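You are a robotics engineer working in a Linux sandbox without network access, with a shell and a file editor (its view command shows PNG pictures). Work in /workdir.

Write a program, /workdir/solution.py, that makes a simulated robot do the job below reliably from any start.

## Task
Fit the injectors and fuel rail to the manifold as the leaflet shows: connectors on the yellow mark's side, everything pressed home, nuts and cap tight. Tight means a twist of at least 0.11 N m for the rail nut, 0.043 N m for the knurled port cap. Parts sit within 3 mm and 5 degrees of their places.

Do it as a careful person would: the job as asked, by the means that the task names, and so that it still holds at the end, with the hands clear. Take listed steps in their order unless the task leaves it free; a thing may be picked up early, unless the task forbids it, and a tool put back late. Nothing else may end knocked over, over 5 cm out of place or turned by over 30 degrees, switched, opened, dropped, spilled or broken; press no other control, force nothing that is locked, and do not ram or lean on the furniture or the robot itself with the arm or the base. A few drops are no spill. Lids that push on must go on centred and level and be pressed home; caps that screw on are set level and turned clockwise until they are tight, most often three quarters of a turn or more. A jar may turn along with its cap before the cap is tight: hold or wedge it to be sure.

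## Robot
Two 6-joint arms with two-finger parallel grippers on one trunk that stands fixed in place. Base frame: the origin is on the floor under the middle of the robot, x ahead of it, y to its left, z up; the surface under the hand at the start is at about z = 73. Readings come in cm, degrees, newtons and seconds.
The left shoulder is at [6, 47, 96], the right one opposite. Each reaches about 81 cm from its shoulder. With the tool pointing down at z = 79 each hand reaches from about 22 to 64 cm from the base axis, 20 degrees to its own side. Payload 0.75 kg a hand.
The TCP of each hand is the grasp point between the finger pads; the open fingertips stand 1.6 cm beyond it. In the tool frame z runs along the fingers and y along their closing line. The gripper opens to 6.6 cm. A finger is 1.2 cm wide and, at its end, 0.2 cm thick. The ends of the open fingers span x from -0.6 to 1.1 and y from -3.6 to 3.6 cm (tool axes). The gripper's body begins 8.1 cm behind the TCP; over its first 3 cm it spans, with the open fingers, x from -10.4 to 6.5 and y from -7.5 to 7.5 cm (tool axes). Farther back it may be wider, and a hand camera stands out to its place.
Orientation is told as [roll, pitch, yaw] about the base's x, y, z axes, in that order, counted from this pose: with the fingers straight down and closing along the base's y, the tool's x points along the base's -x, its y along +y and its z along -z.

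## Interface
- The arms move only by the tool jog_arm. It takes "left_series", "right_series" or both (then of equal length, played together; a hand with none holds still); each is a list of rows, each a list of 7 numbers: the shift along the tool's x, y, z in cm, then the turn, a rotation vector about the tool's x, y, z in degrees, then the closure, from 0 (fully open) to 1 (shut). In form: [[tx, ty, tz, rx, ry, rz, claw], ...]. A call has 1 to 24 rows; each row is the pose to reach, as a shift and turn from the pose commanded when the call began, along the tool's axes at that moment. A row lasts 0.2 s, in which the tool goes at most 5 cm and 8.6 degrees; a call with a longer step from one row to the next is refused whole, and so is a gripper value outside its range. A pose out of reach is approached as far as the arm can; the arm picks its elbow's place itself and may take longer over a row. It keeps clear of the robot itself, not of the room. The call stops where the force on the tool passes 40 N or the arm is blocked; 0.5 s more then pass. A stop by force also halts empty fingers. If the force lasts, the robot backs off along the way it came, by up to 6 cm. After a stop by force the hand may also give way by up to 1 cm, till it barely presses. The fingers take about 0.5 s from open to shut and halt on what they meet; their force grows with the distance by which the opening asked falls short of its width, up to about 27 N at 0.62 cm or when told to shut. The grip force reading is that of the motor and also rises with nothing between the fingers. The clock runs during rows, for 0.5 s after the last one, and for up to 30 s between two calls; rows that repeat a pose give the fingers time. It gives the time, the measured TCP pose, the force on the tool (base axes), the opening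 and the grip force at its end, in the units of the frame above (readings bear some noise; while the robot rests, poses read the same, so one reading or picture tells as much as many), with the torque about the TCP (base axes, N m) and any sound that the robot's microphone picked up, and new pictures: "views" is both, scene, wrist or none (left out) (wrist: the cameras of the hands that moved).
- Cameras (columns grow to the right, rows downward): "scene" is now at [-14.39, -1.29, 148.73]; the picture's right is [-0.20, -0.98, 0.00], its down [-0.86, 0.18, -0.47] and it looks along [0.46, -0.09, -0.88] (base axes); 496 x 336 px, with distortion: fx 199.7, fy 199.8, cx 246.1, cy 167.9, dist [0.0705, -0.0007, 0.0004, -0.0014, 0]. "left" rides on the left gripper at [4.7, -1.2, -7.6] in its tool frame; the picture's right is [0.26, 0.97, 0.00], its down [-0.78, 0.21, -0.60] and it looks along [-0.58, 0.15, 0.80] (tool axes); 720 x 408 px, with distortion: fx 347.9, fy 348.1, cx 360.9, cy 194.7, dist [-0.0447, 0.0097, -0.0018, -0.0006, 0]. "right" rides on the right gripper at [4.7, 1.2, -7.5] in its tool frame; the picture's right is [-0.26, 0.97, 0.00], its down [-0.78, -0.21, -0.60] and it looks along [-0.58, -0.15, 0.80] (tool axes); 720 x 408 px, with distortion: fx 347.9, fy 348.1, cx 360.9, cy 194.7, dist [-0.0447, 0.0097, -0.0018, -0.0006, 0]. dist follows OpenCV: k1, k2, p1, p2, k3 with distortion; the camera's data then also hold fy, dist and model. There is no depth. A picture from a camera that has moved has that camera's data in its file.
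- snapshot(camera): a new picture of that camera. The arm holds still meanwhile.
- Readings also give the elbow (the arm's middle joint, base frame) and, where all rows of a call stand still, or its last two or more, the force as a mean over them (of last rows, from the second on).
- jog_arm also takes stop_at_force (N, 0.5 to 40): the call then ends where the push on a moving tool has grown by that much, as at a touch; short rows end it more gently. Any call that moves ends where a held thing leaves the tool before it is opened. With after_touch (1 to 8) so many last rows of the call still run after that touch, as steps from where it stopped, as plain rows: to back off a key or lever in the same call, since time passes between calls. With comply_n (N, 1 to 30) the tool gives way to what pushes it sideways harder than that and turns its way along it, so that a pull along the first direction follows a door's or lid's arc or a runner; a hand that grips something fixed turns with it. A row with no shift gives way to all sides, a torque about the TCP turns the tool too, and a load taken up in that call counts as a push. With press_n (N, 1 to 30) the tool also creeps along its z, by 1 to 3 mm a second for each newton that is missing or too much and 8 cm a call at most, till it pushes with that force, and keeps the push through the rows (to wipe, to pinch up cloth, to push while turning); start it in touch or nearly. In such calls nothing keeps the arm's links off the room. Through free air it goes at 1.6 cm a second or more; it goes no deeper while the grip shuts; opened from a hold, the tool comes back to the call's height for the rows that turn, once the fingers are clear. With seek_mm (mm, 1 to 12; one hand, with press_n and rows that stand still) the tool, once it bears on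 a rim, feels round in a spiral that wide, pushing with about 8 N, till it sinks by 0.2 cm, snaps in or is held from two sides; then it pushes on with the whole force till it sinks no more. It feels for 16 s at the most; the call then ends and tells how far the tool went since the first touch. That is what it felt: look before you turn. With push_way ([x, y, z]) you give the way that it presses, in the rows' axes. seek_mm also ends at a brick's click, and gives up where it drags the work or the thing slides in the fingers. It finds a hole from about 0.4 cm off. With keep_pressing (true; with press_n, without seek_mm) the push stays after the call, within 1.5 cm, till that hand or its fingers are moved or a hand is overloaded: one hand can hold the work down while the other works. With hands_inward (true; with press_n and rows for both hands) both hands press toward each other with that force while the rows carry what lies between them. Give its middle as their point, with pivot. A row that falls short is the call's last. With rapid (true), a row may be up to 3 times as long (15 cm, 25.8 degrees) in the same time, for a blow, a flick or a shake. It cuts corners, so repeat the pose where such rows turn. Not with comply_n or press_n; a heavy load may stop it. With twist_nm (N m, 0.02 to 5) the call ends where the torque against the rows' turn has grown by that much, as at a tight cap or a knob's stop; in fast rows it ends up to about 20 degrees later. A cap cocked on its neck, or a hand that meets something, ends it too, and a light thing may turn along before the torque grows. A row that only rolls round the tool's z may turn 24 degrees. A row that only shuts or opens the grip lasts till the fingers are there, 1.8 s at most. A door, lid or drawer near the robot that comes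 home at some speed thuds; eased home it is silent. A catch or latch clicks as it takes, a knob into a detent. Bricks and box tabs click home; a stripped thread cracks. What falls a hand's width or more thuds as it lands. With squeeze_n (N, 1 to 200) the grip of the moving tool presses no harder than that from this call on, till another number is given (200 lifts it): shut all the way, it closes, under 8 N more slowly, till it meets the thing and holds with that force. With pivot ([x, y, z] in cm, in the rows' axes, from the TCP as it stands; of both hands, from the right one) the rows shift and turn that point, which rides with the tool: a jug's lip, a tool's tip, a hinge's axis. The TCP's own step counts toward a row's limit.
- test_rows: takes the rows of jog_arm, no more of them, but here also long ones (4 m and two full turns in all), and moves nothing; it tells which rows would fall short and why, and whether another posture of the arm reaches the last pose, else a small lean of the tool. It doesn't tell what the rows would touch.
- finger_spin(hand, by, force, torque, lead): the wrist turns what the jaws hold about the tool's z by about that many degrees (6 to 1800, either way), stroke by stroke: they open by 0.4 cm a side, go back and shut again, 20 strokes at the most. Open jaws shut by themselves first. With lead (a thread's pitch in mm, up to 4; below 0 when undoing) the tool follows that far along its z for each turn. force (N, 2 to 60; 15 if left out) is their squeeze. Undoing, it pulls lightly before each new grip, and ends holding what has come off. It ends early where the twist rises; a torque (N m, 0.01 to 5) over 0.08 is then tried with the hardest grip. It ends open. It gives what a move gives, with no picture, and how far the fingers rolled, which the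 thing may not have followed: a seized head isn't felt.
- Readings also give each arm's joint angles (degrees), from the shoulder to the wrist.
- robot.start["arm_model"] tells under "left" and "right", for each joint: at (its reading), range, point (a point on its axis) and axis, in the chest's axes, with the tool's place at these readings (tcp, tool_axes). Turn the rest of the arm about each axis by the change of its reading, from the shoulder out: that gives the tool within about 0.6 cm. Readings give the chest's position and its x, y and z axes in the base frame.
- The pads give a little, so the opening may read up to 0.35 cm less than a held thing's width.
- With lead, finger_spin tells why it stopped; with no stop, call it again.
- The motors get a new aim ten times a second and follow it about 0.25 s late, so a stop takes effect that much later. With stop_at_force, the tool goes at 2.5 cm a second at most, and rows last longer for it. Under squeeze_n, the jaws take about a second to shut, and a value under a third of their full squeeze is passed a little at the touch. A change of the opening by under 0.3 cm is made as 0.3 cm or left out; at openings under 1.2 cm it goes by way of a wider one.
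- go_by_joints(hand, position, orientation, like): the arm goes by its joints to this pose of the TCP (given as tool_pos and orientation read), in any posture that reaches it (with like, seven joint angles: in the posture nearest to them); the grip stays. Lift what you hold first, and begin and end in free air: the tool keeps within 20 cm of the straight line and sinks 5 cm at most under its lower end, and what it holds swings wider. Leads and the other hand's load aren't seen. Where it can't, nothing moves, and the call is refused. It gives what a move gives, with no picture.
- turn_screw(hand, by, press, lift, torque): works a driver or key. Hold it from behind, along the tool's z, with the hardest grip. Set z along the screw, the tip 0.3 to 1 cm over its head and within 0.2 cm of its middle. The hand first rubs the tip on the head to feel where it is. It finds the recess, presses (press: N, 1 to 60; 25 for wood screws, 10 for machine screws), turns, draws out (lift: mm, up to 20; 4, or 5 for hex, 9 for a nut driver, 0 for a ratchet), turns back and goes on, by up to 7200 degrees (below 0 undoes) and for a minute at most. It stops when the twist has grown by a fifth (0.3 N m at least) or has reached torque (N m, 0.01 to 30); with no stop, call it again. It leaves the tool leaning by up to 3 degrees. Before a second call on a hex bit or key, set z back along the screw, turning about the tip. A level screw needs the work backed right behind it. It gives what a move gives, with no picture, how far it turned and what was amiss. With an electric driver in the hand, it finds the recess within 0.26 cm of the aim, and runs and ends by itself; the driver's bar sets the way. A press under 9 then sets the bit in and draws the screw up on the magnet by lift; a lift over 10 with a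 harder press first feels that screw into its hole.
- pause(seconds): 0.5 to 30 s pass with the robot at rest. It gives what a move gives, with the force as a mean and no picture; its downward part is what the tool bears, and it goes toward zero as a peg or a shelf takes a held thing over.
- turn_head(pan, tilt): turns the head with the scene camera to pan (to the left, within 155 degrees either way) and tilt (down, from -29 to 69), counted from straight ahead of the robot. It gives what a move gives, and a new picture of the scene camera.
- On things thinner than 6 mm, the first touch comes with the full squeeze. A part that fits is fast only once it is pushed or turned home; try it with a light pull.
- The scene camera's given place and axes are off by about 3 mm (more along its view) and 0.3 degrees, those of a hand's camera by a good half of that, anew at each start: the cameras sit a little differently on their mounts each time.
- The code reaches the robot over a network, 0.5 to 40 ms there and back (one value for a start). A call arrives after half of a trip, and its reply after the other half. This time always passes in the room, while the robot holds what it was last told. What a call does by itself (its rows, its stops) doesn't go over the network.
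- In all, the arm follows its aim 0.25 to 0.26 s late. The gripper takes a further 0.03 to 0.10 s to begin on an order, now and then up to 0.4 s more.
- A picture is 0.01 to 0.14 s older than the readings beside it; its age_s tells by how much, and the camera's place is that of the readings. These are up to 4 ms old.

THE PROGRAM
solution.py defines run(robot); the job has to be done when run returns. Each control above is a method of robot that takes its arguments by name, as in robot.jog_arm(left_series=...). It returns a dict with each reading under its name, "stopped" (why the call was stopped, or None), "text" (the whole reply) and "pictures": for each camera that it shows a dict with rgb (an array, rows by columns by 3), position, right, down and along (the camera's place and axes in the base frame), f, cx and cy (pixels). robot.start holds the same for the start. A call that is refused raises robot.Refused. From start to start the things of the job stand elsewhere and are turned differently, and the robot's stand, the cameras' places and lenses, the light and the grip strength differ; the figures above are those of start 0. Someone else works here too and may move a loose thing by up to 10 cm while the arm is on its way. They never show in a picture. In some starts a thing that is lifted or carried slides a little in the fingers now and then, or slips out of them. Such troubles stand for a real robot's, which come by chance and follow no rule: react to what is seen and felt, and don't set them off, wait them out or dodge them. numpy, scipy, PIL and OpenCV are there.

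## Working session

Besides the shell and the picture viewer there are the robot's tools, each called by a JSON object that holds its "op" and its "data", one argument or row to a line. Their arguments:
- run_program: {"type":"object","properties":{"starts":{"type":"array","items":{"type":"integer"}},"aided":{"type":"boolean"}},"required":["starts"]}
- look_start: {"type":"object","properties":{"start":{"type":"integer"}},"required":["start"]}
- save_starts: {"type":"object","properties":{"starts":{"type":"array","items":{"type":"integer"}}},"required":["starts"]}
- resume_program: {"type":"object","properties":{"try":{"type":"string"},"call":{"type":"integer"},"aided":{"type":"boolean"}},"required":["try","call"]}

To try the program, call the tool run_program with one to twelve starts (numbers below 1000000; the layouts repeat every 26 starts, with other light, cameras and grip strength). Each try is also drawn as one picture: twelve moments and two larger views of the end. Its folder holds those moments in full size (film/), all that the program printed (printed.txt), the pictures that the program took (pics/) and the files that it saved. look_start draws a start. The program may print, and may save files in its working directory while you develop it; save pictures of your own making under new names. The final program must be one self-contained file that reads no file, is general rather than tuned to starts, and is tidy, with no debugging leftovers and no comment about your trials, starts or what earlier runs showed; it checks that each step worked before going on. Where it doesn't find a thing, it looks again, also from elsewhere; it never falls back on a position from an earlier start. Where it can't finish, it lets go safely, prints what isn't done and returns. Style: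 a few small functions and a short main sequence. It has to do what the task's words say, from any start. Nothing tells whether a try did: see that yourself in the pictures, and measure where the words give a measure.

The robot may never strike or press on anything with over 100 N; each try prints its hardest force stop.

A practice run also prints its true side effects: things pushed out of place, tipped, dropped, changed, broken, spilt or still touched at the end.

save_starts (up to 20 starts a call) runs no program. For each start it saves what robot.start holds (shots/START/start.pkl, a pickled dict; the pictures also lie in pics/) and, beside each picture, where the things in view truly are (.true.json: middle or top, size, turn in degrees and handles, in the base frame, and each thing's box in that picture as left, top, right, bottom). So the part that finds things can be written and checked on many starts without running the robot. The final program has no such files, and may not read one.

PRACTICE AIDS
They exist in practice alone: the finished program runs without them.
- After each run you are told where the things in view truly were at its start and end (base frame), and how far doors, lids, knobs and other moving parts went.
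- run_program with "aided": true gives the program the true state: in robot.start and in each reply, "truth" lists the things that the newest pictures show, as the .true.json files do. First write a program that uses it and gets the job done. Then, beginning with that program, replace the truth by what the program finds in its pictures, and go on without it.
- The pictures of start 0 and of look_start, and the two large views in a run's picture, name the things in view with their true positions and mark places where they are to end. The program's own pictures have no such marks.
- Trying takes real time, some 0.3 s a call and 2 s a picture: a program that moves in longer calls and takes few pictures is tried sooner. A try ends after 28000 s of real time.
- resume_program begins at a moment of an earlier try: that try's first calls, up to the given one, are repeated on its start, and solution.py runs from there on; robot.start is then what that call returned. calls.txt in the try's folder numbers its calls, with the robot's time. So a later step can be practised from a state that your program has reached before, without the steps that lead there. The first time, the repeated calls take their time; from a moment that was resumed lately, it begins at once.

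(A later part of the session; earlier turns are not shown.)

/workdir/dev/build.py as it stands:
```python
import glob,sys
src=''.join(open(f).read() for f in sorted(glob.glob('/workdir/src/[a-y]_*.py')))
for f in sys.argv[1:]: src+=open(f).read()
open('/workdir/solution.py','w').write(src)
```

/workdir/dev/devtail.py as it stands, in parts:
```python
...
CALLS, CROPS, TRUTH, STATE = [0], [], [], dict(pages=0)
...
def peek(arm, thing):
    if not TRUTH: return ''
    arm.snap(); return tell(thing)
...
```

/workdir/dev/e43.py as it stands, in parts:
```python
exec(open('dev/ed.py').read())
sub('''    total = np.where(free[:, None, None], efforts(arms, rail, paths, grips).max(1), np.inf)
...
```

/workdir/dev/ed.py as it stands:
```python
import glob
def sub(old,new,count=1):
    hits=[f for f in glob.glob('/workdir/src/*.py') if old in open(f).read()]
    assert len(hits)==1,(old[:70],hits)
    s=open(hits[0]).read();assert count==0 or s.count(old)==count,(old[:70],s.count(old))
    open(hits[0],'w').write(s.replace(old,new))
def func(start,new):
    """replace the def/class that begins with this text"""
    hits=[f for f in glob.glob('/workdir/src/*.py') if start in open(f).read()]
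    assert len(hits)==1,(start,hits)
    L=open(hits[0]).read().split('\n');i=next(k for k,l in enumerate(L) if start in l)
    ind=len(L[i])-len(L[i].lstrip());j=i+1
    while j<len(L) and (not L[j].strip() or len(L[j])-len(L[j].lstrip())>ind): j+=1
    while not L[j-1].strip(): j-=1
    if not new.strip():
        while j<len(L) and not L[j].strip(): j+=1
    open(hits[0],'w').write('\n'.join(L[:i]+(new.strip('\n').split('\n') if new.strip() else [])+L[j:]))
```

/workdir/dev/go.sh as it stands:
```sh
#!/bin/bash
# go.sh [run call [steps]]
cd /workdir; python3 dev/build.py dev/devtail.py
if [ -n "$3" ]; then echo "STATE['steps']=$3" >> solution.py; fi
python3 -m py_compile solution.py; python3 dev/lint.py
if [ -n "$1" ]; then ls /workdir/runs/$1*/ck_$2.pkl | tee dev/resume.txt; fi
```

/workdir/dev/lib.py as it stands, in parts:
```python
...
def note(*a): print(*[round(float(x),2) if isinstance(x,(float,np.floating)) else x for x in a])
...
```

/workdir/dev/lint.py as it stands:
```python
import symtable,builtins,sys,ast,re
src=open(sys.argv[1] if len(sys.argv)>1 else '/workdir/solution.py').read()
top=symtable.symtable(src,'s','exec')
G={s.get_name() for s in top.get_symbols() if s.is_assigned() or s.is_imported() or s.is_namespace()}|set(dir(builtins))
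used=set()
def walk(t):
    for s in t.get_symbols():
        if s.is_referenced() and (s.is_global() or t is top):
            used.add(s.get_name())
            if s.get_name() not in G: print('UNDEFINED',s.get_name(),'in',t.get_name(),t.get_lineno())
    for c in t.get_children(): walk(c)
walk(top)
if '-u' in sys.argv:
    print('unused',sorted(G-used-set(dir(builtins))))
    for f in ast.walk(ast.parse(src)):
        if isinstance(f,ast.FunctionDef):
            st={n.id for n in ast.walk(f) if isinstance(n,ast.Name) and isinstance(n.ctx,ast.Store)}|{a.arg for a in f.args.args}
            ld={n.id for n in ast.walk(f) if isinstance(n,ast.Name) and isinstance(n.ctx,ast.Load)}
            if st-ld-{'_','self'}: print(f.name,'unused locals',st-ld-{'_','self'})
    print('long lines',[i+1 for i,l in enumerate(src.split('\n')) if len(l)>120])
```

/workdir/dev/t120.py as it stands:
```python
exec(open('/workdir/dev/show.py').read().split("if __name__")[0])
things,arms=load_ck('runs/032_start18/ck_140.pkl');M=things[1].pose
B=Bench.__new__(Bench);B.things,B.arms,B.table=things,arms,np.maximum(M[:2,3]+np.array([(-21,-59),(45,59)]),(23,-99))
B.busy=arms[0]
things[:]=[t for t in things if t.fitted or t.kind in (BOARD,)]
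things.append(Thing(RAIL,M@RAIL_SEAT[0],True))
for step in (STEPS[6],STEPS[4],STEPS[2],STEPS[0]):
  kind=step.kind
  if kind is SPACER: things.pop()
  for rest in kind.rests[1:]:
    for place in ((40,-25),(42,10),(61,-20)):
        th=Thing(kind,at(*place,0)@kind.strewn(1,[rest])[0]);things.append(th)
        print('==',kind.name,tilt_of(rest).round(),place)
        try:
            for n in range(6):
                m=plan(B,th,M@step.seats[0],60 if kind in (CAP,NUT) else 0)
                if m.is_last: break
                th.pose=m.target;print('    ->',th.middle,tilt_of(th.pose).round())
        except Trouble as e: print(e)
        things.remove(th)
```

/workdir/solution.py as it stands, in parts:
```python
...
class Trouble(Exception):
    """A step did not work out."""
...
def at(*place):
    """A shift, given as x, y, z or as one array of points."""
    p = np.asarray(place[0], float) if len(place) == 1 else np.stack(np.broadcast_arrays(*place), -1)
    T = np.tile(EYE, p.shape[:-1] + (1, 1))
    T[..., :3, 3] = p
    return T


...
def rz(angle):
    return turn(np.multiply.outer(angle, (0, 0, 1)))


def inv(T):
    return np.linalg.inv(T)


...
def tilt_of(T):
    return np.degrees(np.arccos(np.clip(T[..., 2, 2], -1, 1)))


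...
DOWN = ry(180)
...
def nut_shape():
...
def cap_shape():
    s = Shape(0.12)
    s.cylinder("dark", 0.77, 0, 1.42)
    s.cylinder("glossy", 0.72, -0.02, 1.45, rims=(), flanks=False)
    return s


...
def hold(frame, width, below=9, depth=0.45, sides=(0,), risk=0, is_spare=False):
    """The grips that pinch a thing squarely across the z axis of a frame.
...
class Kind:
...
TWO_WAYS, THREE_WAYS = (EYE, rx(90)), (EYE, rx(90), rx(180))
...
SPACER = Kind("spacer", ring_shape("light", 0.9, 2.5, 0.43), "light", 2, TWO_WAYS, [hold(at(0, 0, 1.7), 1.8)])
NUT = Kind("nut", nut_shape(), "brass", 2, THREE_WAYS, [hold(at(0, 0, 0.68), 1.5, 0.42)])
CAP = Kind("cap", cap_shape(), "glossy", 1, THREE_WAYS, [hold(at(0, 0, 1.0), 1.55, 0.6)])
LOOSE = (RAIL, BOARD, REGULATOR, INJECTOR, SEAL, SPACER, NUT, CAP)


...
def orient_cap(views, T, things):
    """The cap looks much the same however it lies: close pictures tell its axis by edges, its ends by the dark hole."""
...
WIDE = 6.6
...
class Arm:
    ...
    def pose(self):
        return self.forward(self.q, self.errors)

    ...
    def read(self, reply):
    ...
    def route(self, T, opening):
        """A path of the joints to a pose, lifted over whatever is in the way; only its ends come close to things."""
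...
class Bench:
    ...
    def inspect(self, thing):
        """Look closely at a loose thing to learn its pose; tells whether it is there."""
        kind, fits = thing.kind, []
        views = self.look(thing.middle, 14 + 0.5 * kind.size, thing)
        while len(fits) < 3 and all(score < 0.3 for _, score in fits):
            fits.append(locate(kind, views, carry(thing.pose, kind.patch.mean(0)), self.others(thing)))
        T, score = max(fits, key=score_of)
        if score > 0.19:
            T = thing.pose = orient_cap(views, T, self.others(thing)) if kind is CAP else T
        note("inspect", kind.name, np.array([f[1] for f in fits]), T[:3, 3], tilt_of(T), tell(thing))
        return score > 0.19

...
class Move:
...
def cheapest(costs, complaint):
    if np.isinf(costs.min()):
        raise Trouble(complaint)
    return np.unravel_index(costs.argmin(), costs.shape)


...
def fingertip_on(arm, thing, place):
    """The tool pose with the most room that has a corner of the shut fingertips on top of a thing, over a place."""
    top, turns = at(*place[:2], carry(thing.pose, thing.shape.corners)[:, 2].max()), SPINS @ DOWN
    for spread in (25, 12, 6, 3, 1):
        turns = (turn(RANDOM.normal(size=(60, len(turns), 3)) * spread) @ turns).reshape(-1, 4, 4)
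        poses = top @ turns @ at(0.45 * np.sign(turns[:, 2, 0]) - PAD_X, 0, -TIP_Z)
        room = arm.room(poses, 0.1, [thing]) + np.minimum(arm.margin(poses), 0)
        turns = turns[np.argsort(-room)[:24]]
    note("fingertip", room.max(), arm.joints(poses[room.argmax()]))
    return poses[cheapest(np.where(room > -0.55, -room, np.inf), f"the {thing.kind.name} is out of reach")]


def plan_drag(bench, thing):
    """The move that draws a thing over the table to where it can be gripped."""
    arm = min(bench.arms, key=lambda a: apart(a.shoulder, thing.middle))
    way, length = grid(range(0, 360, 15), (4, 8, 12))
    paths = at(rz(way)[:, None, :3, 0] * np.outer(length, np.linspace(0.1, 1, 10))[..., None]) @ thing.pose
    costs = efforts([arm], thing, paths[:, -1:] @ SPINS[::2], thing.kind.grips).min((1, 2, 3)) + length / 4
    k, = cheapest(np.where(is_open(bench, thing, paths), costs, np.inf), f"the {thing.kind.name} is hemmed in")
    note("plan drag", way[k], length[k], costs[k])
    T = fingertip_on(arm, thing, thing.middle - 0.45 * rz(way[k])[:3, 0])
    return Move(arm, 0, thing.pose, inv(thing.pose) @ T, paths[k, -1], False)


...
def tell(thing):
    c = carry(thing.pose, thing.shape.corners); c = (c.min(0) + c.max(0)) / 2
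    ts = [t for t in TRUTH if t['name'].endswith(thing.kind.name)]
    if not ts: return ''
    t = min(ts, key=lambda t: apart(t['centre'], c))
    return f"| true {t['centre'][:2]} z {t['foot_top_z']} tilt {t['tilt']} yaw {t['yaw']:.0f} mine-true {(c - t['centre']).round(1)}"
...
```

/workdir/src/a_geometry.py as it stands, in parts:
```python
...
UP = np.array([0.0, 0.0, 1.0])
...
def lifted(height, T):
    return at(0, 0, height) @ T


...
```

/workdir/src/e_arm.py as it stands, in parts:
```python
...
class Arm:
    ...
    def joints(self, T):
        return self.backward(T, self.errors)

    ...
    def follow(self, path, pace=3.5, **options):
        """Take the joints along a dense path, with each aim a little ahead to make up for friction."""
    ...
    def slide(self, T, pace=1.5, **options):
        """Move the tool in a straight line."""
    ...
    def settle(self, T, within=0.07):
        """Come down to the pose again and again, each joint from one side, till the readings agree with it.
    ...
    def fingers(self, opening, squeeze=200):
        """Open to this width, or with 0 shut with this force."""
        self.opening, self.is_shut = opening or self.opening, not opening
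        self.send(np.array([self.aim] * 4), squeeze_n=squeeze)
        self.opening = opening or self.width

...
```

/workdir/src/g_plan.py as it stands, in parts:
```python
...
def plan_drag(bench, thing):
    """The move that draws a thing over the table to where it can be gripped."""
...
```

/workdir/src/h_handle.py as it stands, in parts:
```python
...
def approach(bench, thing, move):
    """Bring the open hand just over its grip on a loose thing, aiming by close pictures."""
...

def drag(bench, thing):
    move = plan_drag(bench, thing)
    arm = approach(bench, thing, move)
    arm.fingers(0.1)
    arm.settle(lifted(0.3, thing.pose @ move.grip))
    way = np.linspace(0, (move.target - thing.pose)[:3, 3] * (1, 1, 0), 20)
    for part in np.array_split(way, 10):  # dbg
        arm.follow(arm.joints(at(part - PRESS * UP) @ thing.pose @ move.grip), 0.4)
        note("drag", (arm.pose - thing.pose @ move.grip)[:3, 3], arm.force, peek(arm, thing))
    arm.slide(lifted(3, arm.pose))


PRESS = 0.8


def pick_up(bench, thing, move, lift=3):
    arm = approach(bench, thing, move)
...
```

```bash
cd /workdir; cat > /tmp/e.py <<'E'
exec(open('dev/ed.py').read())
sub('''NUT = Kind("nut", nut_shape(), "brass", 2, THREE_WAYS, [hold(at(0, 0, 0.68), 1.5, 0.42)])
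CAP = Kind("cap", cap_shape(), "glossy", 1, THREE_WAYS, [hold(at(0, 0, 1.0), 1.55, 0.6)])''',
'''NUT = Kind("nut", nut_shape(), "brass", 2, THREE_WAYS,
           [hold(at(0, 0, 0.68), 1.5, 0.42), hold(at(0, 0, 0.3) @ DOWN, 1.7, 0.42, risk=1, is_spare=True)])
CAP = Kind("cap", cap_shape(), "glossy", 1, THREE_WAYS,
           [hold(at(0, 0, 1.0), 1.55, 0.6), hold(at(0, 0, 0.5) @ DOWN, 1.55, 0.6, risk=1, is_spare=True)])''')
sub("thing.middle - 0.45 * rz(way[k])","thing.middle - 1.3 * rz(way[k])")
sub("T = thing.pose = orient_cap(","thing.pose = orient_cap(")
sub("np.array([f[1] for f in fits]), T[:3, 3], tilt_of(T), tell(thing))","np.array([f[1] for f in fits]), T[:3, 3], tilt_of(thing.pose), tell(thing))")
E
python3 /tmp/e.py; python3 dev/t120.py 2>&1 | cut -c1-170 | grep -v -e '->' | head -36;  dev/go.sh 044_start18 136 4; echo "STATE['limit']=330" >> solution.py
```

```text
== cap 90.0 (40, -25)
plan cap right relay cost 0.31 3.25 pitch 52.5 top False hold w1.55s0.0
plan cap left direct cost 0.0 0.25 pitch 22.5 top True hold w1.55s0.0
== cap 90.0 (42, 10)
plan cap right relay cost 3.79 7.77 pitch 120.0 top True hold w1.55s1.0
plan cap right relay cost 0.31 3.25 pitch 52.5 top False hold w1.55s0.0
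plan cap left direct cost 0.0 0.25 pitch 22.5 top True hold w1.55s0.0
== cap 90.0 (61, -20)
plan cap right relay cost 0.96 7.49 pitch 112.5 top False hold w1.55s0.0
plan cap right relay cost 0.5 3.25 pitch 52.5 top False hold w1.55s0.0
plan cap left direct cost 0.0 0.25 pitch 22.5 top True hold w1.55s0.0
== cap 180.0 (40, -25)
plan cap right relay cost 1.02 7.86 pitch 127.5 top True hold w1.55s1.0
plan cap right relay cost 0.31 3.25 pitch 52.5 top False hold w1.55s0.0
plan cap left direct cost 0.0 0.25 pitch 22.5 top True hold w1.55s0.0
== cap 180.0 (42, 10)
plan cap left relay cost 1.02 5.53 pitch 127.5 top True hold w1.55s1.0
plan cap left direct cost 0.55 0.68 pitch 37.5 top True hold w1.55s0.0
== cap 180.0 (61, -20)
plan cap right relay cost 1.1 7.32 pitch 127.5 top True hold w1.55s1.0
plan cap left direct cost 0.98 2.04 pitch 52.5 top True hold w1.55s0.0
== nut 90.0 (40, -25)
plan nut right relay cost 0.0 4.42 pitch 67.5 top False hold w1.50s0.0
plan nut right direct cost 0.0 1.42 pitch 37.5 top True hold w1.50s0.0
== nut 90.0 (42, 10)
plan nut left relay cost 1.02 5.32 pitch 90.0 top False hold w1.50s0.0
plan nut right direct cost 0.0 1.42 pitch 37.5 top True hold w1.50s0.0
== nut 90.0 (61, -20)
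plan nut right direct cost 1.49 2.19 pitch 45.0 top True hold w1.50s0.0
== nut 180.0 (40, -25)
plan nut right relay cost 1.37 6.94 pitch 127.5 top True hold w1.70s1.0
plan nut right direct cost 0.63 2.19 pitch 45.0 top True hold w1.50s0.0
== nut 180.0 (42, 10)
plan nut right relay cost 1.53 6.4 pitch 142.5 top False hold w1.70s1.0
plan nut right direct cost 0.21 2.19 pitch 45.0 top True hold w1.50s0.0
== nut 180.0 (61, -20)
/workdir/runs/044_start18/ck_136.pkl
```

{"op": "resume_program", "data": {
  "try": "044_start18",
  "call": 136,
  "aided": true
}}

```text
start 18: the program ran to its end; ended at 429 s after 133 calls; force stops 0; side effects: none; picture: runs/047_start18/film.png
truly, at the start (base frame, cm): orange injector seal middle [38.9, 15.6, 73.5], turned -135.0 degrees; orange injector seal middle [46.1, 23.9, 73.5], turned -44.0 degrees; orange injector seal middle [44.6, 30.4, 73.5], turned -112.0 degrees; orange injector seal middle [40.8, 3.6, 73.5], turned -154.0 degrees; rail spacer middle [38.4, 8.7, 74.2], turned -156.0 degrees; rail spacer middle [42.5, -20.5, 74.2], turned -100.0 degrees; red fuel rail middle [34.3, -12.4, 75.3], turned -89.0 degrees; tested injector middle [33.9, 33.4, 73.9], turned 158.0 degrees; tested injector middle [31.2, 12.1, 73.9], turned 9.0 degrees; tested injector middle [31.3, 22.9, 73.9], turned 178.0 degrees; tested injector middle [55.9, 18.0, 74.1], turned 82.0 degrees; rail nut middle [53.5, -26.5, 73.5], turned 79.0 degrees; pressure regulator middle [46.0, 36.5, 75.1], turned -150.0 degrees; knurled port cap middle [60.2, -4.3, 73.8], turned -179.0 degrees; drilled board middle [53.0, 32.5, 74.2], turned -90.0 degrees
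truly, at the end (base frame, cm): orange injector seal middle [38.9, 15.6, 73.5], turned -135.0 degrees; orange injector seal middle [46.1, 23.9, 73.5], turned -44.0 degrees; orange injector seal middle [46.6, 4.0, 77.3], turned -81.0 degrees; rail spacer middle [38.4, 8.7, 74.2], turned -156.0 degrees; rail spacer middle [42.5, -20.5, 74.2], turned -100.0 degrees; red fuel rail middle [34.3, -12.4, 75.3], turned -89.0 degrees; tested injector middle [33.9, 33.4, 73.9], turned 158.0 degrees; tested injector middle [31.2, 12.1, 73.9], turned 9.0 degrees; tested injector middle [31.3, 22.9, 73.9], turned 178.0 degrees; tested injector middle [55.9, 18.0, 74.1], turned 82.0 degrees; drilled board middle [53.0, 32.5, 74.2], turned -90.0 degrees; leaflet middle [78.2, -6.2, 86.3], turned -91.0 degrees
Trouble: the cap is out of reach
Trouble: the cap is out of reach
Trouble: the cap is out of reach
Trouble: the cap is out of reach
Trouble: the cap is out of reach
Trouble: the cap is out of reach
Trouble: the cap is out of reach
Trouble: the cap is out of reach
Trouble: the cap is out of reach
Trouble: the cap is out of reach
    ~~~~~~~^^^^^^^^^^^^^^^^^^^^^^^^
  File "solution.py", line 2126, in persist
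    if STATE['count'] >= STATE.get('skip', 0) + STATE.get('steps', 99): raise SystemError('enough')
                                                                        ^^^^^^^^^^^^^^^^^^^^^^^^^^^
SystemError: enough
```

```bash
cd /workdir; cut -c1-190 runs/047_start18/notes.txt | grep -v -e settle -e hover | grep '^\[' | head -70
```

```text
[138] CHECKPOINT before nut cpu 0
[146] inspect cap [0.64] [61.24 -4.48 72.99] 0.04 | true [60.2, -4.3] z [73.0, 74.5] tilt 0 yaw -179 mine-true [ 1.  -0.2 -0.1]
[146] plan drag 270.0 12.0 3.09
[146] fingertip -0.82 [ 36.8   67.87  41.35  13.98  37.4  -22.24]
[146] TROUBLE the cap is out of reach
[146] CHECKPOINT trouble cpu 2
[152] inspect cap [0.63] [61.19 -4.37 72.92] 0.07 | true [60.2, -4.3] z [73.0, 74.5] tilt 0 yaw -179 mine-true [ 1.  -0.  -0.2]
[152] plan drag 285.0 12.0 3.38
[152] fingertip -0.85 [ 34.26  67.93  43.35  30.29  37.53 -21.44]
[152] TROUBLE the cap is out of reach
[152] CHECKPOINT trouble cpu 4
[158] inspect cap [0.61] [61.2  -4.42 72.96] 0.04 | true [60.2, -4.3] z [73.0, 74.5] tilt 0 yaw -179 mine-true [ 1.  -0.1 -0.2]
[158] plan drag 270.0 12.0 3.14
[158] fingertip -0.74 [ 35.8   67.89  42.15  20.26  36.81 -19.25]
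[158] TROUBLE the cap is out of reach
[158] CHECKPOINT trouble cpu 6
[164] inspect cap [0.63] [61.21 -4.4  72.95] 0.06 | true [60.2, -4.3] z [73.0, 74.5] tilt 0 yaw -179 mine-true [ 1.  -0.1 -0.2]
[164] plan drag 285.0 12.0 3.42
[164] fingertip -0.82 [ 34.3   67.82  43.44  29.92  37.48 -21.66]
[164] TROUBLE the cap is out of reach
[164] CHECKPOINT trouble cpu 8
[170] inspect cap [0.59] [61.2  -4.39 72.93] 0.05 | true [60.2, -4.3] z [73.0, 74.5] tilt 0 yaw -179 mine-true [ 1.  -0.1 -0.2]
[170] plan drag 285.0 12.0 3.5
[170] fingertip -0.85 [ 34.26  67.96  43.23  30.12  37.67 -21.67]
[170] TROUBLE the cap is out of reach
[170] CHECKPOINT trouble cpu 10
[176] inspect cap [0.55] [61.22 -4.4  72.92] 0.03 | true [60.2, -4.3] z [73.0, 74.5] tilt 0 yaw -179 mine-true [ 1.  -0.1 -0.2]
[176] plan drag 270.0 12.0 3.58
[176] fingertip -0.8 [ 35.87  67.96  42.18  20.04  36.55 -18.84]
[176] TROUBLE the cap is out of reach
[176] CHECKPOINT trouble cpu 12
[182] inspect cap [0.62] [61.2  -4.39 72.93] 0.04 | true [60.2, -4.3] z [73.0, 74.5] tilt 0 yaw -179 mine-true [ 1.  -0.1 -0.2]
[182] plan drag 285.0 12.0 3.58
[182] fingertip -0.82 [ 34.32  67.96  43.13  29.58  37.73 -20.85]
[182] TROUBLE the cap is out of reach
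[182] CHECKPOINT trouble cpu 14
[188] inspect cap [0.6] [61.2  -4.39 72.93] 0.03 | true [60.2, -4.3] z [73.0, 74.5] tilt 0 yaw -179 mine-true [ 1.  -0.1 -0.2]
[188] plan drag 270.0 12.0 3.64
[188] fingertip -0.77 [ 35.62  67.99  42.22  21.52  36.72 -19.08]
[188] TROUBLE the cap is out of reach
[188] CHECKPOINT trouble cpu 16
[194] inspect cap [0.57] [61.23 -4.39 72.94] 0.02 | true [60.2, -4.3] z [73.0, 74.5] tilt 0 yaw -179 mine-true [ 1.  -0.1 -0.2]
[194] plan drag 270.0 12.0 3.72
[194] fingertip -0.77 [ 35.67  68.    42.15  21.21  36.7  -19.96]
[194] TROUBLE the cap is out of reach
[194] CHECKPOINT trouble cpu 18
[200] inspect cap [0.57] [61.21 -4.35 72.89] 0.07 | true [60.2, -4.3] z [73.0, 74.5] tilt 0 yaw -179 mine-true [ 1.   0.  -0.3]
[200] plan drag 270.0 12.0 3.94
[200] fingertip -0.86 [ 35.69  67.97  42.52  21.67  36.12 -18.85]
[200] TROUBLE the cap is out of reach
[200] CHECKPOINT before seal cpu 20
[206] inspect seal [0.59] [41.89  3.49 72.95] 1.01 | true [40.8, 3.6] z [73.0, 74.1] tilt 0 yaw -154 mine-true [ 1.1 -0.1 -0. ]
[206] plan seal left direct cost 0.0 1.53 pitch 22.5 top True hold w1.85s0.0
[219] shut 1.71 3.8 [ 0.06 -0.11  0.  ] [ 0.31  0.06 -0.2 ]
[222] in hand 0.93 [ 0.    0.02 -0.04] [ 0.09 -1.3  -0.1 ]
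[222]    in hand 1 | true [41.1, 3.5] z [76.2, 77.3] tilt 1 yaw -153 mine-true [ 1.1  0.  -0. ]
[227] in hand 0.73 [-0.02 -0.   -0.23] [ 0.17 -1.99  0.34]
[227]    in hand 2 | true [46.6, 4.2] z [80.0, 81.2] tilt 2 yaw -82 mine-true [ 1.1 -0.  -0.2]
[227] manifold 0.59 [-0.05  0.02 -0.03] [ 0.03 -0.04  0.08]
[231] in hand 0.7 [-0.   -0.02  0.15] [ 0.29  1.92 -0.13]
[231]    in hand 2 | true [46.4, 4.1] z [78.2, 79.5] tilt 4 yaw -82 mine-true [ 1.1 -0.1 -0.1]
[231] manifold 0.59 [-0.06  0.02 -0.13] [ 0.12 -0.39  0.14]
[239] in hand 0.76 [-0.01 -0.    0.11] [ 0.14  1.83 -0.04]
[239]    in hand 2 | true [46.5, 4.0] z [77.2, 78.5] tilt 6 yaw -82 mine-true [ 1.1 -0.   0. ]
[239] lowered [0.04 0.03 0.66] [ 0.9 -3.2  3.5]
[243] push 3.0 [ 7. 11. 16.] [0.15 0.27 0.28] [-0.04  0.01] [-1.5  2.2 18.9]
[249] manifold 0.58 [-0.04  0.01 -0.06] [ 0.01 -0.13  0.1 ]
[249] before press | true [46.5, 4.0] z [76.8, 78.2] tilt 6 yaw -82 mine-true [ 1.1 -0.1 -0.2]
[260] push 6.0 [ 4.  7. 14. 15. 20. 23.] [0.07 0.21 0.3  0.42 0.45 0.48] [0.13 0.  ] [ 6.  -6.8 29.2]
[261] pressed -0.19 tilt 24.13
```

```bash
cd /workdir; cat > /tmp/e.py <<'E'
exec(open('dev/ed.py').read())
sub('''    return poses[cheapest(np.where(room > -0.55, -room, np.inf), f"the {thing.kind.name} is out of reach")]''','''    return poses[room.argmax()], room.max()''')
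sub('''"""The tool pose with the most room that has a corner of the shut fingertips on top of a thing, over a place."""''','''"""The best pose that has a corner of the shut fingertips at a place, level with a thing's top, and its room."""''')
sub('''    T = fingertip_on(arm, thing, thing.middle - 1.3 * rz(way[k])[:3, 0])
    return Move(arm, 0, thing.pose, inv(thing.pose) @ T, paths[k, -1], False)
''','''    for behind, least_room in ((1.4, 0), (0.45, -0.55), (0, -0.55)):
        T, room = fingertip_on(arm, thing, thing.middle - behind * rz(way[k])[:3, 0])
        if room > least_room:
            return Move(arm, 0, thing.pose, inv(thing.pose) @ T, paths[k, -1], False)
    raise Trouble(f"the {thing.kind.name} is out of reach")
''')
E
python3 /tmp/e.py;  dev/go.sh 044_start18 136 3; echo "STATE['limit']=380" >> solution.py
```

```text
/workdir/runs/044_start18/ck_136.pkl
```

{"op": "resume_program", "data": {
  "try": "044_start18",
  "call": 136,
  "aided": true
}}

```text
start 18: the program ran to its end; ended at 365 s after 79 calls; force stops 0; side effects: none; picture: runs/048_start18/film.png
truly, at the start (base frame, cm): orange injector seal middle [38.9, 15.6, 73.5], turned -135.0 degrees; orange injector seal middle [46.1, 23.9, 73.5], turned -44.0 degrees; orange injector seal middle [44.6, 30.4, 73.5], turned -112.0 degrees; orange injector seal middle [40.8, 3.6, 73.5], turned -154.0 degrees; rail spacer middle [38.4, 8.7, 74.2], turned -156.0 degrees; rail spacer middle [42.5, -20.5, 74.2], turned -100.0 degrees; red fuel rail middle [34.3, -12.4, 75.3], turned -89.0 degrees; tested injector middle [33.9, 33.4, 73.9], turned 158.0 degrees; tested injector middle [31.2, 12.1, 73.9], turned 9.0 degrees; tested injector middle [31.3, 22.9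, 73.9], turned 178.0 degrees; tested injector middle [55.9, 18.0, 74.1], turned 82.0 degrees; rail nut middle [53.5, -26.5, 73.5], turned 79.0 degrees; pressure regulator middle [46.0, 36.5, 75.1], turned -150.0 degrees; knurled port cap middle [60.2, -4.3, 73.8], turned -179.0 degrees; drilled board middle [53.0, 32.5, 74.2], turned -90.0 degrees
truly, at the end (base frame, cm): orange injector seal middle [38.9, 15.6, 73.5], turned -135.0 degrees; orange injector seal middle [46.1, 23.9, 73.5], turned -44.0 degrees; orange injector seal middle [44.6, 30.4, 73.5], turned -112.0 degrees; orange injector seal middle [40.8, 3.6, 73.5], turned -154.0 degrees; rail spacer middle [38.4, 8.7, 74.2], turned -156.0 degrees; rail spacer middle [42.5, -20.5, 74.2], turned -100.0 degrees; red fuel rail middle [34.3, -12.4, 75.3], turned -89.0 degrees; tested injector middle [33.9, 33.4, 73.9], turned 158.0 degrees; tested injector middle [31.2, 12.1, 73.9], turned 9.0 degrees; tested injector middle [31.3, 22.9, 73.9], turned 178.0 degrees; tested injector middle [55.9, 18.0, 74.1], turned 82.0 degrees; rail nut middle [53.5, -26.5, 73.5], turned 79.0 degrees; pressure regulator middle [46.0, 36.5, 75.1], turned -150.0 degrees; knurled port cap middle [59.7, -18.2, 73.8], turned -176.0 degrees; leaflet middle [78.2, -6.2, 86.3], turned -91.0 degrees
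Trouble: there is no way to get hold of the cap
    ~~~~~~~^^^^^^^^^^^^^^^^^^^^^^^^
  File "solution.py", line 2129, in persist
    if STATE['count'] >= STATE.get('skip', 0) + STATE.get('steps', 99): raise SystemError('enough')
                                                                        ^^^^^^^^^^^^^^^^^^^^^^^^^^^
SystemError: enough
```

```bash
cd /workdir; cut -c1-170 runs/048_start18/notes.txt | grep -v -e settle -e hover -e CHECKP | grep '^\[' | head -80
```

```text
[146] inspect cap [0.64] [61.24 -4.48 72.99] 0.04 | true [60.2, -4.3] z [73.0, 74.5] tilt 0 yaw -179 mine-true [ 1.  -0.2 -0.1]
[146] plan drag 270.0 12.0 3.09
[146] fingertip -0.71 [ 35.9   67.87  42.11  19.74  36.67 -19.63]
[146] fingertip -0.4 [ 34.13  67.94  41.78  24.08  39.75 -13.6 ]
[163] drag [-0.06  0.02  0.12] [20.9 13.8 -4.6] 
[166] drag [-0.18 -1.    0.14] [17.9 13.5 -2.4] 
[169] drag [ 0.03 -2.6   0.13] [16.2 12.3  0.3] 
[172] drag [ 0.09 -3.78  0.16] [15.3 10.1  0.6] 
[175] drag [ 0.13 -5.    0.13] [14.2  9.9  4.3] 
[178] drag [ 0.2  -6.27  0.17] [11.9  9.8  6.8] 
[181] drag [ 0.35 -8.06  0.16] [11.6  9.4  9.6] | true [60.4, -12.2] z [73.0, 74.5] tilt 0 yaw -178 mine-true [ 0.7  7.8 -0.2]
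[184] drag [ 0.34 -9.21  0.17] [13.   9.3 10.6] | true [60.5, -13.3] z [73.0, 74.5] tilt 0 yaw -178 mine-true [ 0.6  8.9 -0.2]
[187] drag [  0.25 -10.01   0.17] [11.6  9.7 12.8] | true [60.4, -14.1] z [73.0, 74.5] tilt 0 yaw -178 mine-true [ 0.7  9.7 -0.2]
[190] drag [  0.09 -11.11   0.16] [10.3  9.8 16.7] | true [60.2, -15.2] z [73.0, 74.5] tilt 0 yaw -177 mine-true [ 0.9 10.8 -0.2]
[191] TROUBLE there is no way to get hold of the cap
[200] inspect cap [-0.  0. -0.] [61.43 -4.19 73.72] 0.41 | true [59.7, -18.2] z [73.0, 74.5] tilt 0 yaw -176 mine-true [ 1.4 13.8 -0.2]
[209] find cap missing 0 [-0.   -0.   -0.    0.52]
[215] inspect cap [0.56] [ 60.68 -18.39  72.94] 0.04 | true [59.7, -18.2] z [73.0, 74.5] tilt 0 yaw -176 mine-true [ 1.  -0.2 -0.2]
[215] Traceback (most recent call last):
[215] cpu 9.63
```

```bash
cd /workdir; cat > /tmp/e.py <<'E'
exec(open('dev/ed.py').read())
sub('''PRESS = 0.8


''','')
func("def drag",'''def drag(bench, thing):
    """Draw a thing over the table with a fingertip."""
    move = plan_drag(bench, thing)
    arm = approach(bench, thing, move)
    arm.fingers(0.1)
    arm.settle(lifted(0.3, thing.pose @ move.grip))
    way = np.linspace(0, (move.target - thing.pose)[:3, 3] * (1, 1, 0), 20)
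    arm.follow(arm.joints(at(way - 0.7 * UP) @ thing.pose @ move.grip), 0.4)
    note("drag", (arm.pose - thing.pose @ move.grip)[:3, 3], arm.force, peek(arm, thing))
    arm.slide(lifted(3, arm.pose), 0.6)
''')
E
python3 /tmp/e.py; grep -n "^def drag" -A 16 src/h_handle.py; cat dev/slips.py; for b in 039 041 042; do python3 dev/slips.py $b; done 2>&1 | cut -c1-200 | head -40
```

```text
33:def drag(bench, thing):
34-    """Draw a thing over the table with a fingertip."""
35-    move = plan_drag(bench, thing)
36-    arm = approach(bench, thing, move)
37-    arm.fingers(0.1)
38-    arm.settle(lifted(0.3, thing.pose @ move.grip))
39-    way = np.linspace(0, (move.target - thing.pose)[:3, 3] * (1, 1, 0), 20)
40-    arm.follow(arm.joints(at(way - 0.7 * UP) @ thing.pose @ move.grip), 0.4)
41-    note("drag", (arm.pose - thing.pose @ move.grip)[:3, 3], arm.force, peek(arm, thing))
42-    arm.slide(lifted(3, arm.pose), 0.6)
43-
44-
45-def pick_up(bench, thing, move, lift=3):
46-    arm = approach(bench, thing, move)
47-    close_on(arm, thing, thing.pose @ move.grip, move.width)
48-    off = inv(move.grip) @ inv(thing.pose) @ arm.pose
49-    note("shut", arm.width, arm.reply[arm.side + "_grip_force"], off[:3, 3], rotation_of(off))
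exec(open('/workdir/dev/show.py').read().split("if __name")[0])
import re
for d in sorted(sum([glob.glob(f'/workdir/runs/{b}*') for b in sys.argv[1:]],[])):
    try: T=open(d+'/notes.txt').read()
    except OSError: continue
    ms=list(re.finditer(r'\[(\d+)\] TROUBLE the (\w+) slipped',T))
    if not ms: continue
    L=logs(d.split('/')[-1])
    for m in ms:
        n,k=int(m[1]),m[2];rest=T[m.end():]
        i=re.search(r'\] (?:inspect|check seat) '+k+r'.*?true (.*?) yaw',rest);dn=re.search(r'\[(\d+)\] DONE '+k,rest)
        M=re.search(r'overview \[\s*(\S+)\s+(\S+)',T)
        rep=[l for l in L if l[0]==n][0];side='left' if 'left_series' in rep[2] else 'right'
        print(d[14:],n,k,'M',M and M.groups(),'hand',np.round(rep[3][side+'_tool_pos']),'then',i and i[1],'done',dn and dn[1])
041_start58 1374 regulator M ('41.44', '-9.62') hand [39. 23. 79.] then [32.7, 28.3] z [72.3, 78.0] tilt 90 done 1474
041_start67 1713 regulator M ('57.47', '0.58') hand [70. 27. 79.] then [69.6, 28.0] z [72.4, 77.8] tilt 90 done 1798
041_start69 431 injector M ('37.08', '-0.48') hand [30. -6. 78.] then [28.5, 33.7] z [73.0, 74.7] tilt 90 done 569
041_start78 994 rail M ('47.4', '-5.') hand [29. -8. 78.] then [31.5, -6.9] z [73.0, 77.7] tilt 0 done 1084
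042_start103 807 injector M ('51.99', '-10.11') hand [ 50. -23.  86.] then [50.5, -14.0] z [76.1, 83.1] tilt 0 done 926
042_start103 1560 regulator M ('51.99', '-10.11') hand [41.  7. 79.] then [43.7, 3.8] z [71.2, 78.8] tilt 135 done 1641
042_start85 684 injector M ('42.09', '-9.8') hand [32.  0. 83.] then [43.5, 36.0] z [73.0, 74.7] tilt 90 done 769
```

```bash
cd /workdir; grep -h "TROUBLE" runs/03[2-9]*/notes.txt runs/04[0-3]*/notes.txt | sed 's/^\[[0-9]*\] //' | cut -c1-70 | sort | uniq -c | sort -rn | head -40; echo; grep -h "TROUBLE" runs/039*/notes.txt runs/04[12]*/notes.txt | sed 's/^\[[0-9]*\] //' | cut -c1-90 | sort | uniq -c | sort -rn; df -h /workdir | tail -1; du -sh runs
```

```text
     32 TROUBLE no loose seal was found
     18 TROUBLE the injector does not come away
     15 TROUBLE no loose injector was found
     11 TROUBLE the injector has turned as it went home
      8 TROUBLE the rail slipped from the fingers
      8 TROUBLE the injector slipped from the fingers
      8 TROUBLE the injector is no longer where it was
      8 TROUBLE the injector does not turn to the yellow mark's side
      7 TROUBLE there is no way to get hold of the seal
      7 TROUBLE there is no way to get hold of the cap
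      7 TROUBLE the fingers missed the nut
      6 TROUBLE the regulator slipped from the fingers
      6 TROUBLE no loose rail was found
      5 TROUBLE there is no way to get hold of the rail
      4 TROUBLE there is no way to get hold of the injector
      4 TROUBLE the seal is no longer where it was
      4 TROUBLE the right arm cannot reach that far
      4 TROUBLE the rail is no longer where it was
      4 TROUBLE the fingers missed the injector
      3 TROUBLE the nut slipped from the fingers
      2 TROUBLE the seal is not down on its seat
      2 TROUBLE the right arm was stopped: stopped in row 4 (right hand): the 
      2 TROUBLE the rail has slid too far in the fingers
      2 TROUBLE the fingers missed the cap
      2 TROUBLE the cap does not catch its thread
      1 TROUBLE the seal slipped from the fingers
      1 TROUBLE the right arm was stopped: stopped in row 7 (right hand): the 
      1 TROUBLE the right arm was stopped: stopped in row 22 (right hand): the
      1 TROUBLE the right arm was stopped: stopped in row 21 (right hand): the
      1 TROUBLE the right arm was stopped: stopped in row 2 (right hand): the 
      1 TROUBLE the right arm was stopped: stopped in row 18 (right hand): the
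      1 TROUBLE the right arm was stopped: stopped in row 10 (right hand): the
      1 TROUBLE the rail is not down on its seat
      1 TROUBLE the rail does not go into its seat
      1 TROUBLE the nut has slid too far in the fingers
      1 TROUBLE the left arm was stopped: stopped in row 5 (left hand): the fo
      1 TROUBLE the left arm was stopped: stopped in row 3 (left hand): the fo
      1 TROUBLE the left arm was stopped: stopped in row 3 (left hand): the ar
      1 TROUBLE the left arm was stopped: stopped in row 2 (left hand): the fo
      1 TROUBLE the left arm cannot reach that far

      5 TROUBLE no loose seal was found
      3 TROUBLE the regulator slipped from the fingers
      3 TROUBLE the injector slipped from the fingers
      2 TROUBLE the fingers missed the nut
      1 TROUBLE the seal is no longer where it was
      1 TROUBLE the right arm was stopped: stopped in row 4 (right hand): the force on the tool pa
      1 TROUBLE the right arm was stopped: stopped in row 22 (right hand): the force on the tool p
      1 TROUBLE the right arm was stopped: stopped in row 21 (right hand): the force on the tool p
      1 TROUBLE the right arm was stopped: stopped in row 18 (right hand): the force on the tool p
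      1 TROUBLE the right arm cannot reach that far
      1 TROUBLE the rail slipped from the fingers
      1 TROUBLE the rail has slid too far in the fingers
      1 TROUBLE the left arm was stopped: stopped in row 3 (left hand): the force on the tool pass
      1 TROUBLE the left arm was stopped: stopped in row 3 (left hand): the arm was blocked; the c
      1 TROUBLE the injector is no longer where it was
      1 TROUBLE the fingers missed the cap
      1 TROUBLE the cap does not catch its thread
/dev/vda        252G   11G   71G  13% /
8.6G	runs
```

```bash
cd /workdir; cat > dev/hook_drop.py <<'E'
_R = np.random.default_rng()
_DROPS = list(_R.choice(['injector', 'injector', 'regulator', 'rail', 'cap', 'cap', 'nut', 'nut', 'spacer', 'seal'], 5, replace=False))
_travel = Arm.travel
def travel(self, T, opening=None):
    if self.held and self.held.kind.name in _DROPS and not self.held.setbacks and STATE.get('count', 0) > 3 and not STATE.get('skip'):
        _DROPS.remove(self.held.kind.name)
        path = self.route(T, self.opening)
        share = 0.75 * _R.uniform() ** 1.7
        self.follow(path[:max(1, int(share * len(path)))], 2.5)
        held, self.held, width = self.held, None, self.opening
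        note('DROP', held.kind.name, share, held.middle - self.things[1].pose[:3, 3])
        self.fingers(min(width + 1.2, WIDE)); self.fingers(0)
        self.opening = width
        raise Trouble(f"the {held.kind.name} slipped from the fingers")
    _travel(self, T, opening)
Arm.travel = travel
STATE['limit'] = 3300
E
python3 dev/build.py dev/devtail.py dev/hook_drop.py; python3 -m py_compile solution.py; python3 dev/lint.py; cp -r src dev/src_049
```

```text
(no output)
```

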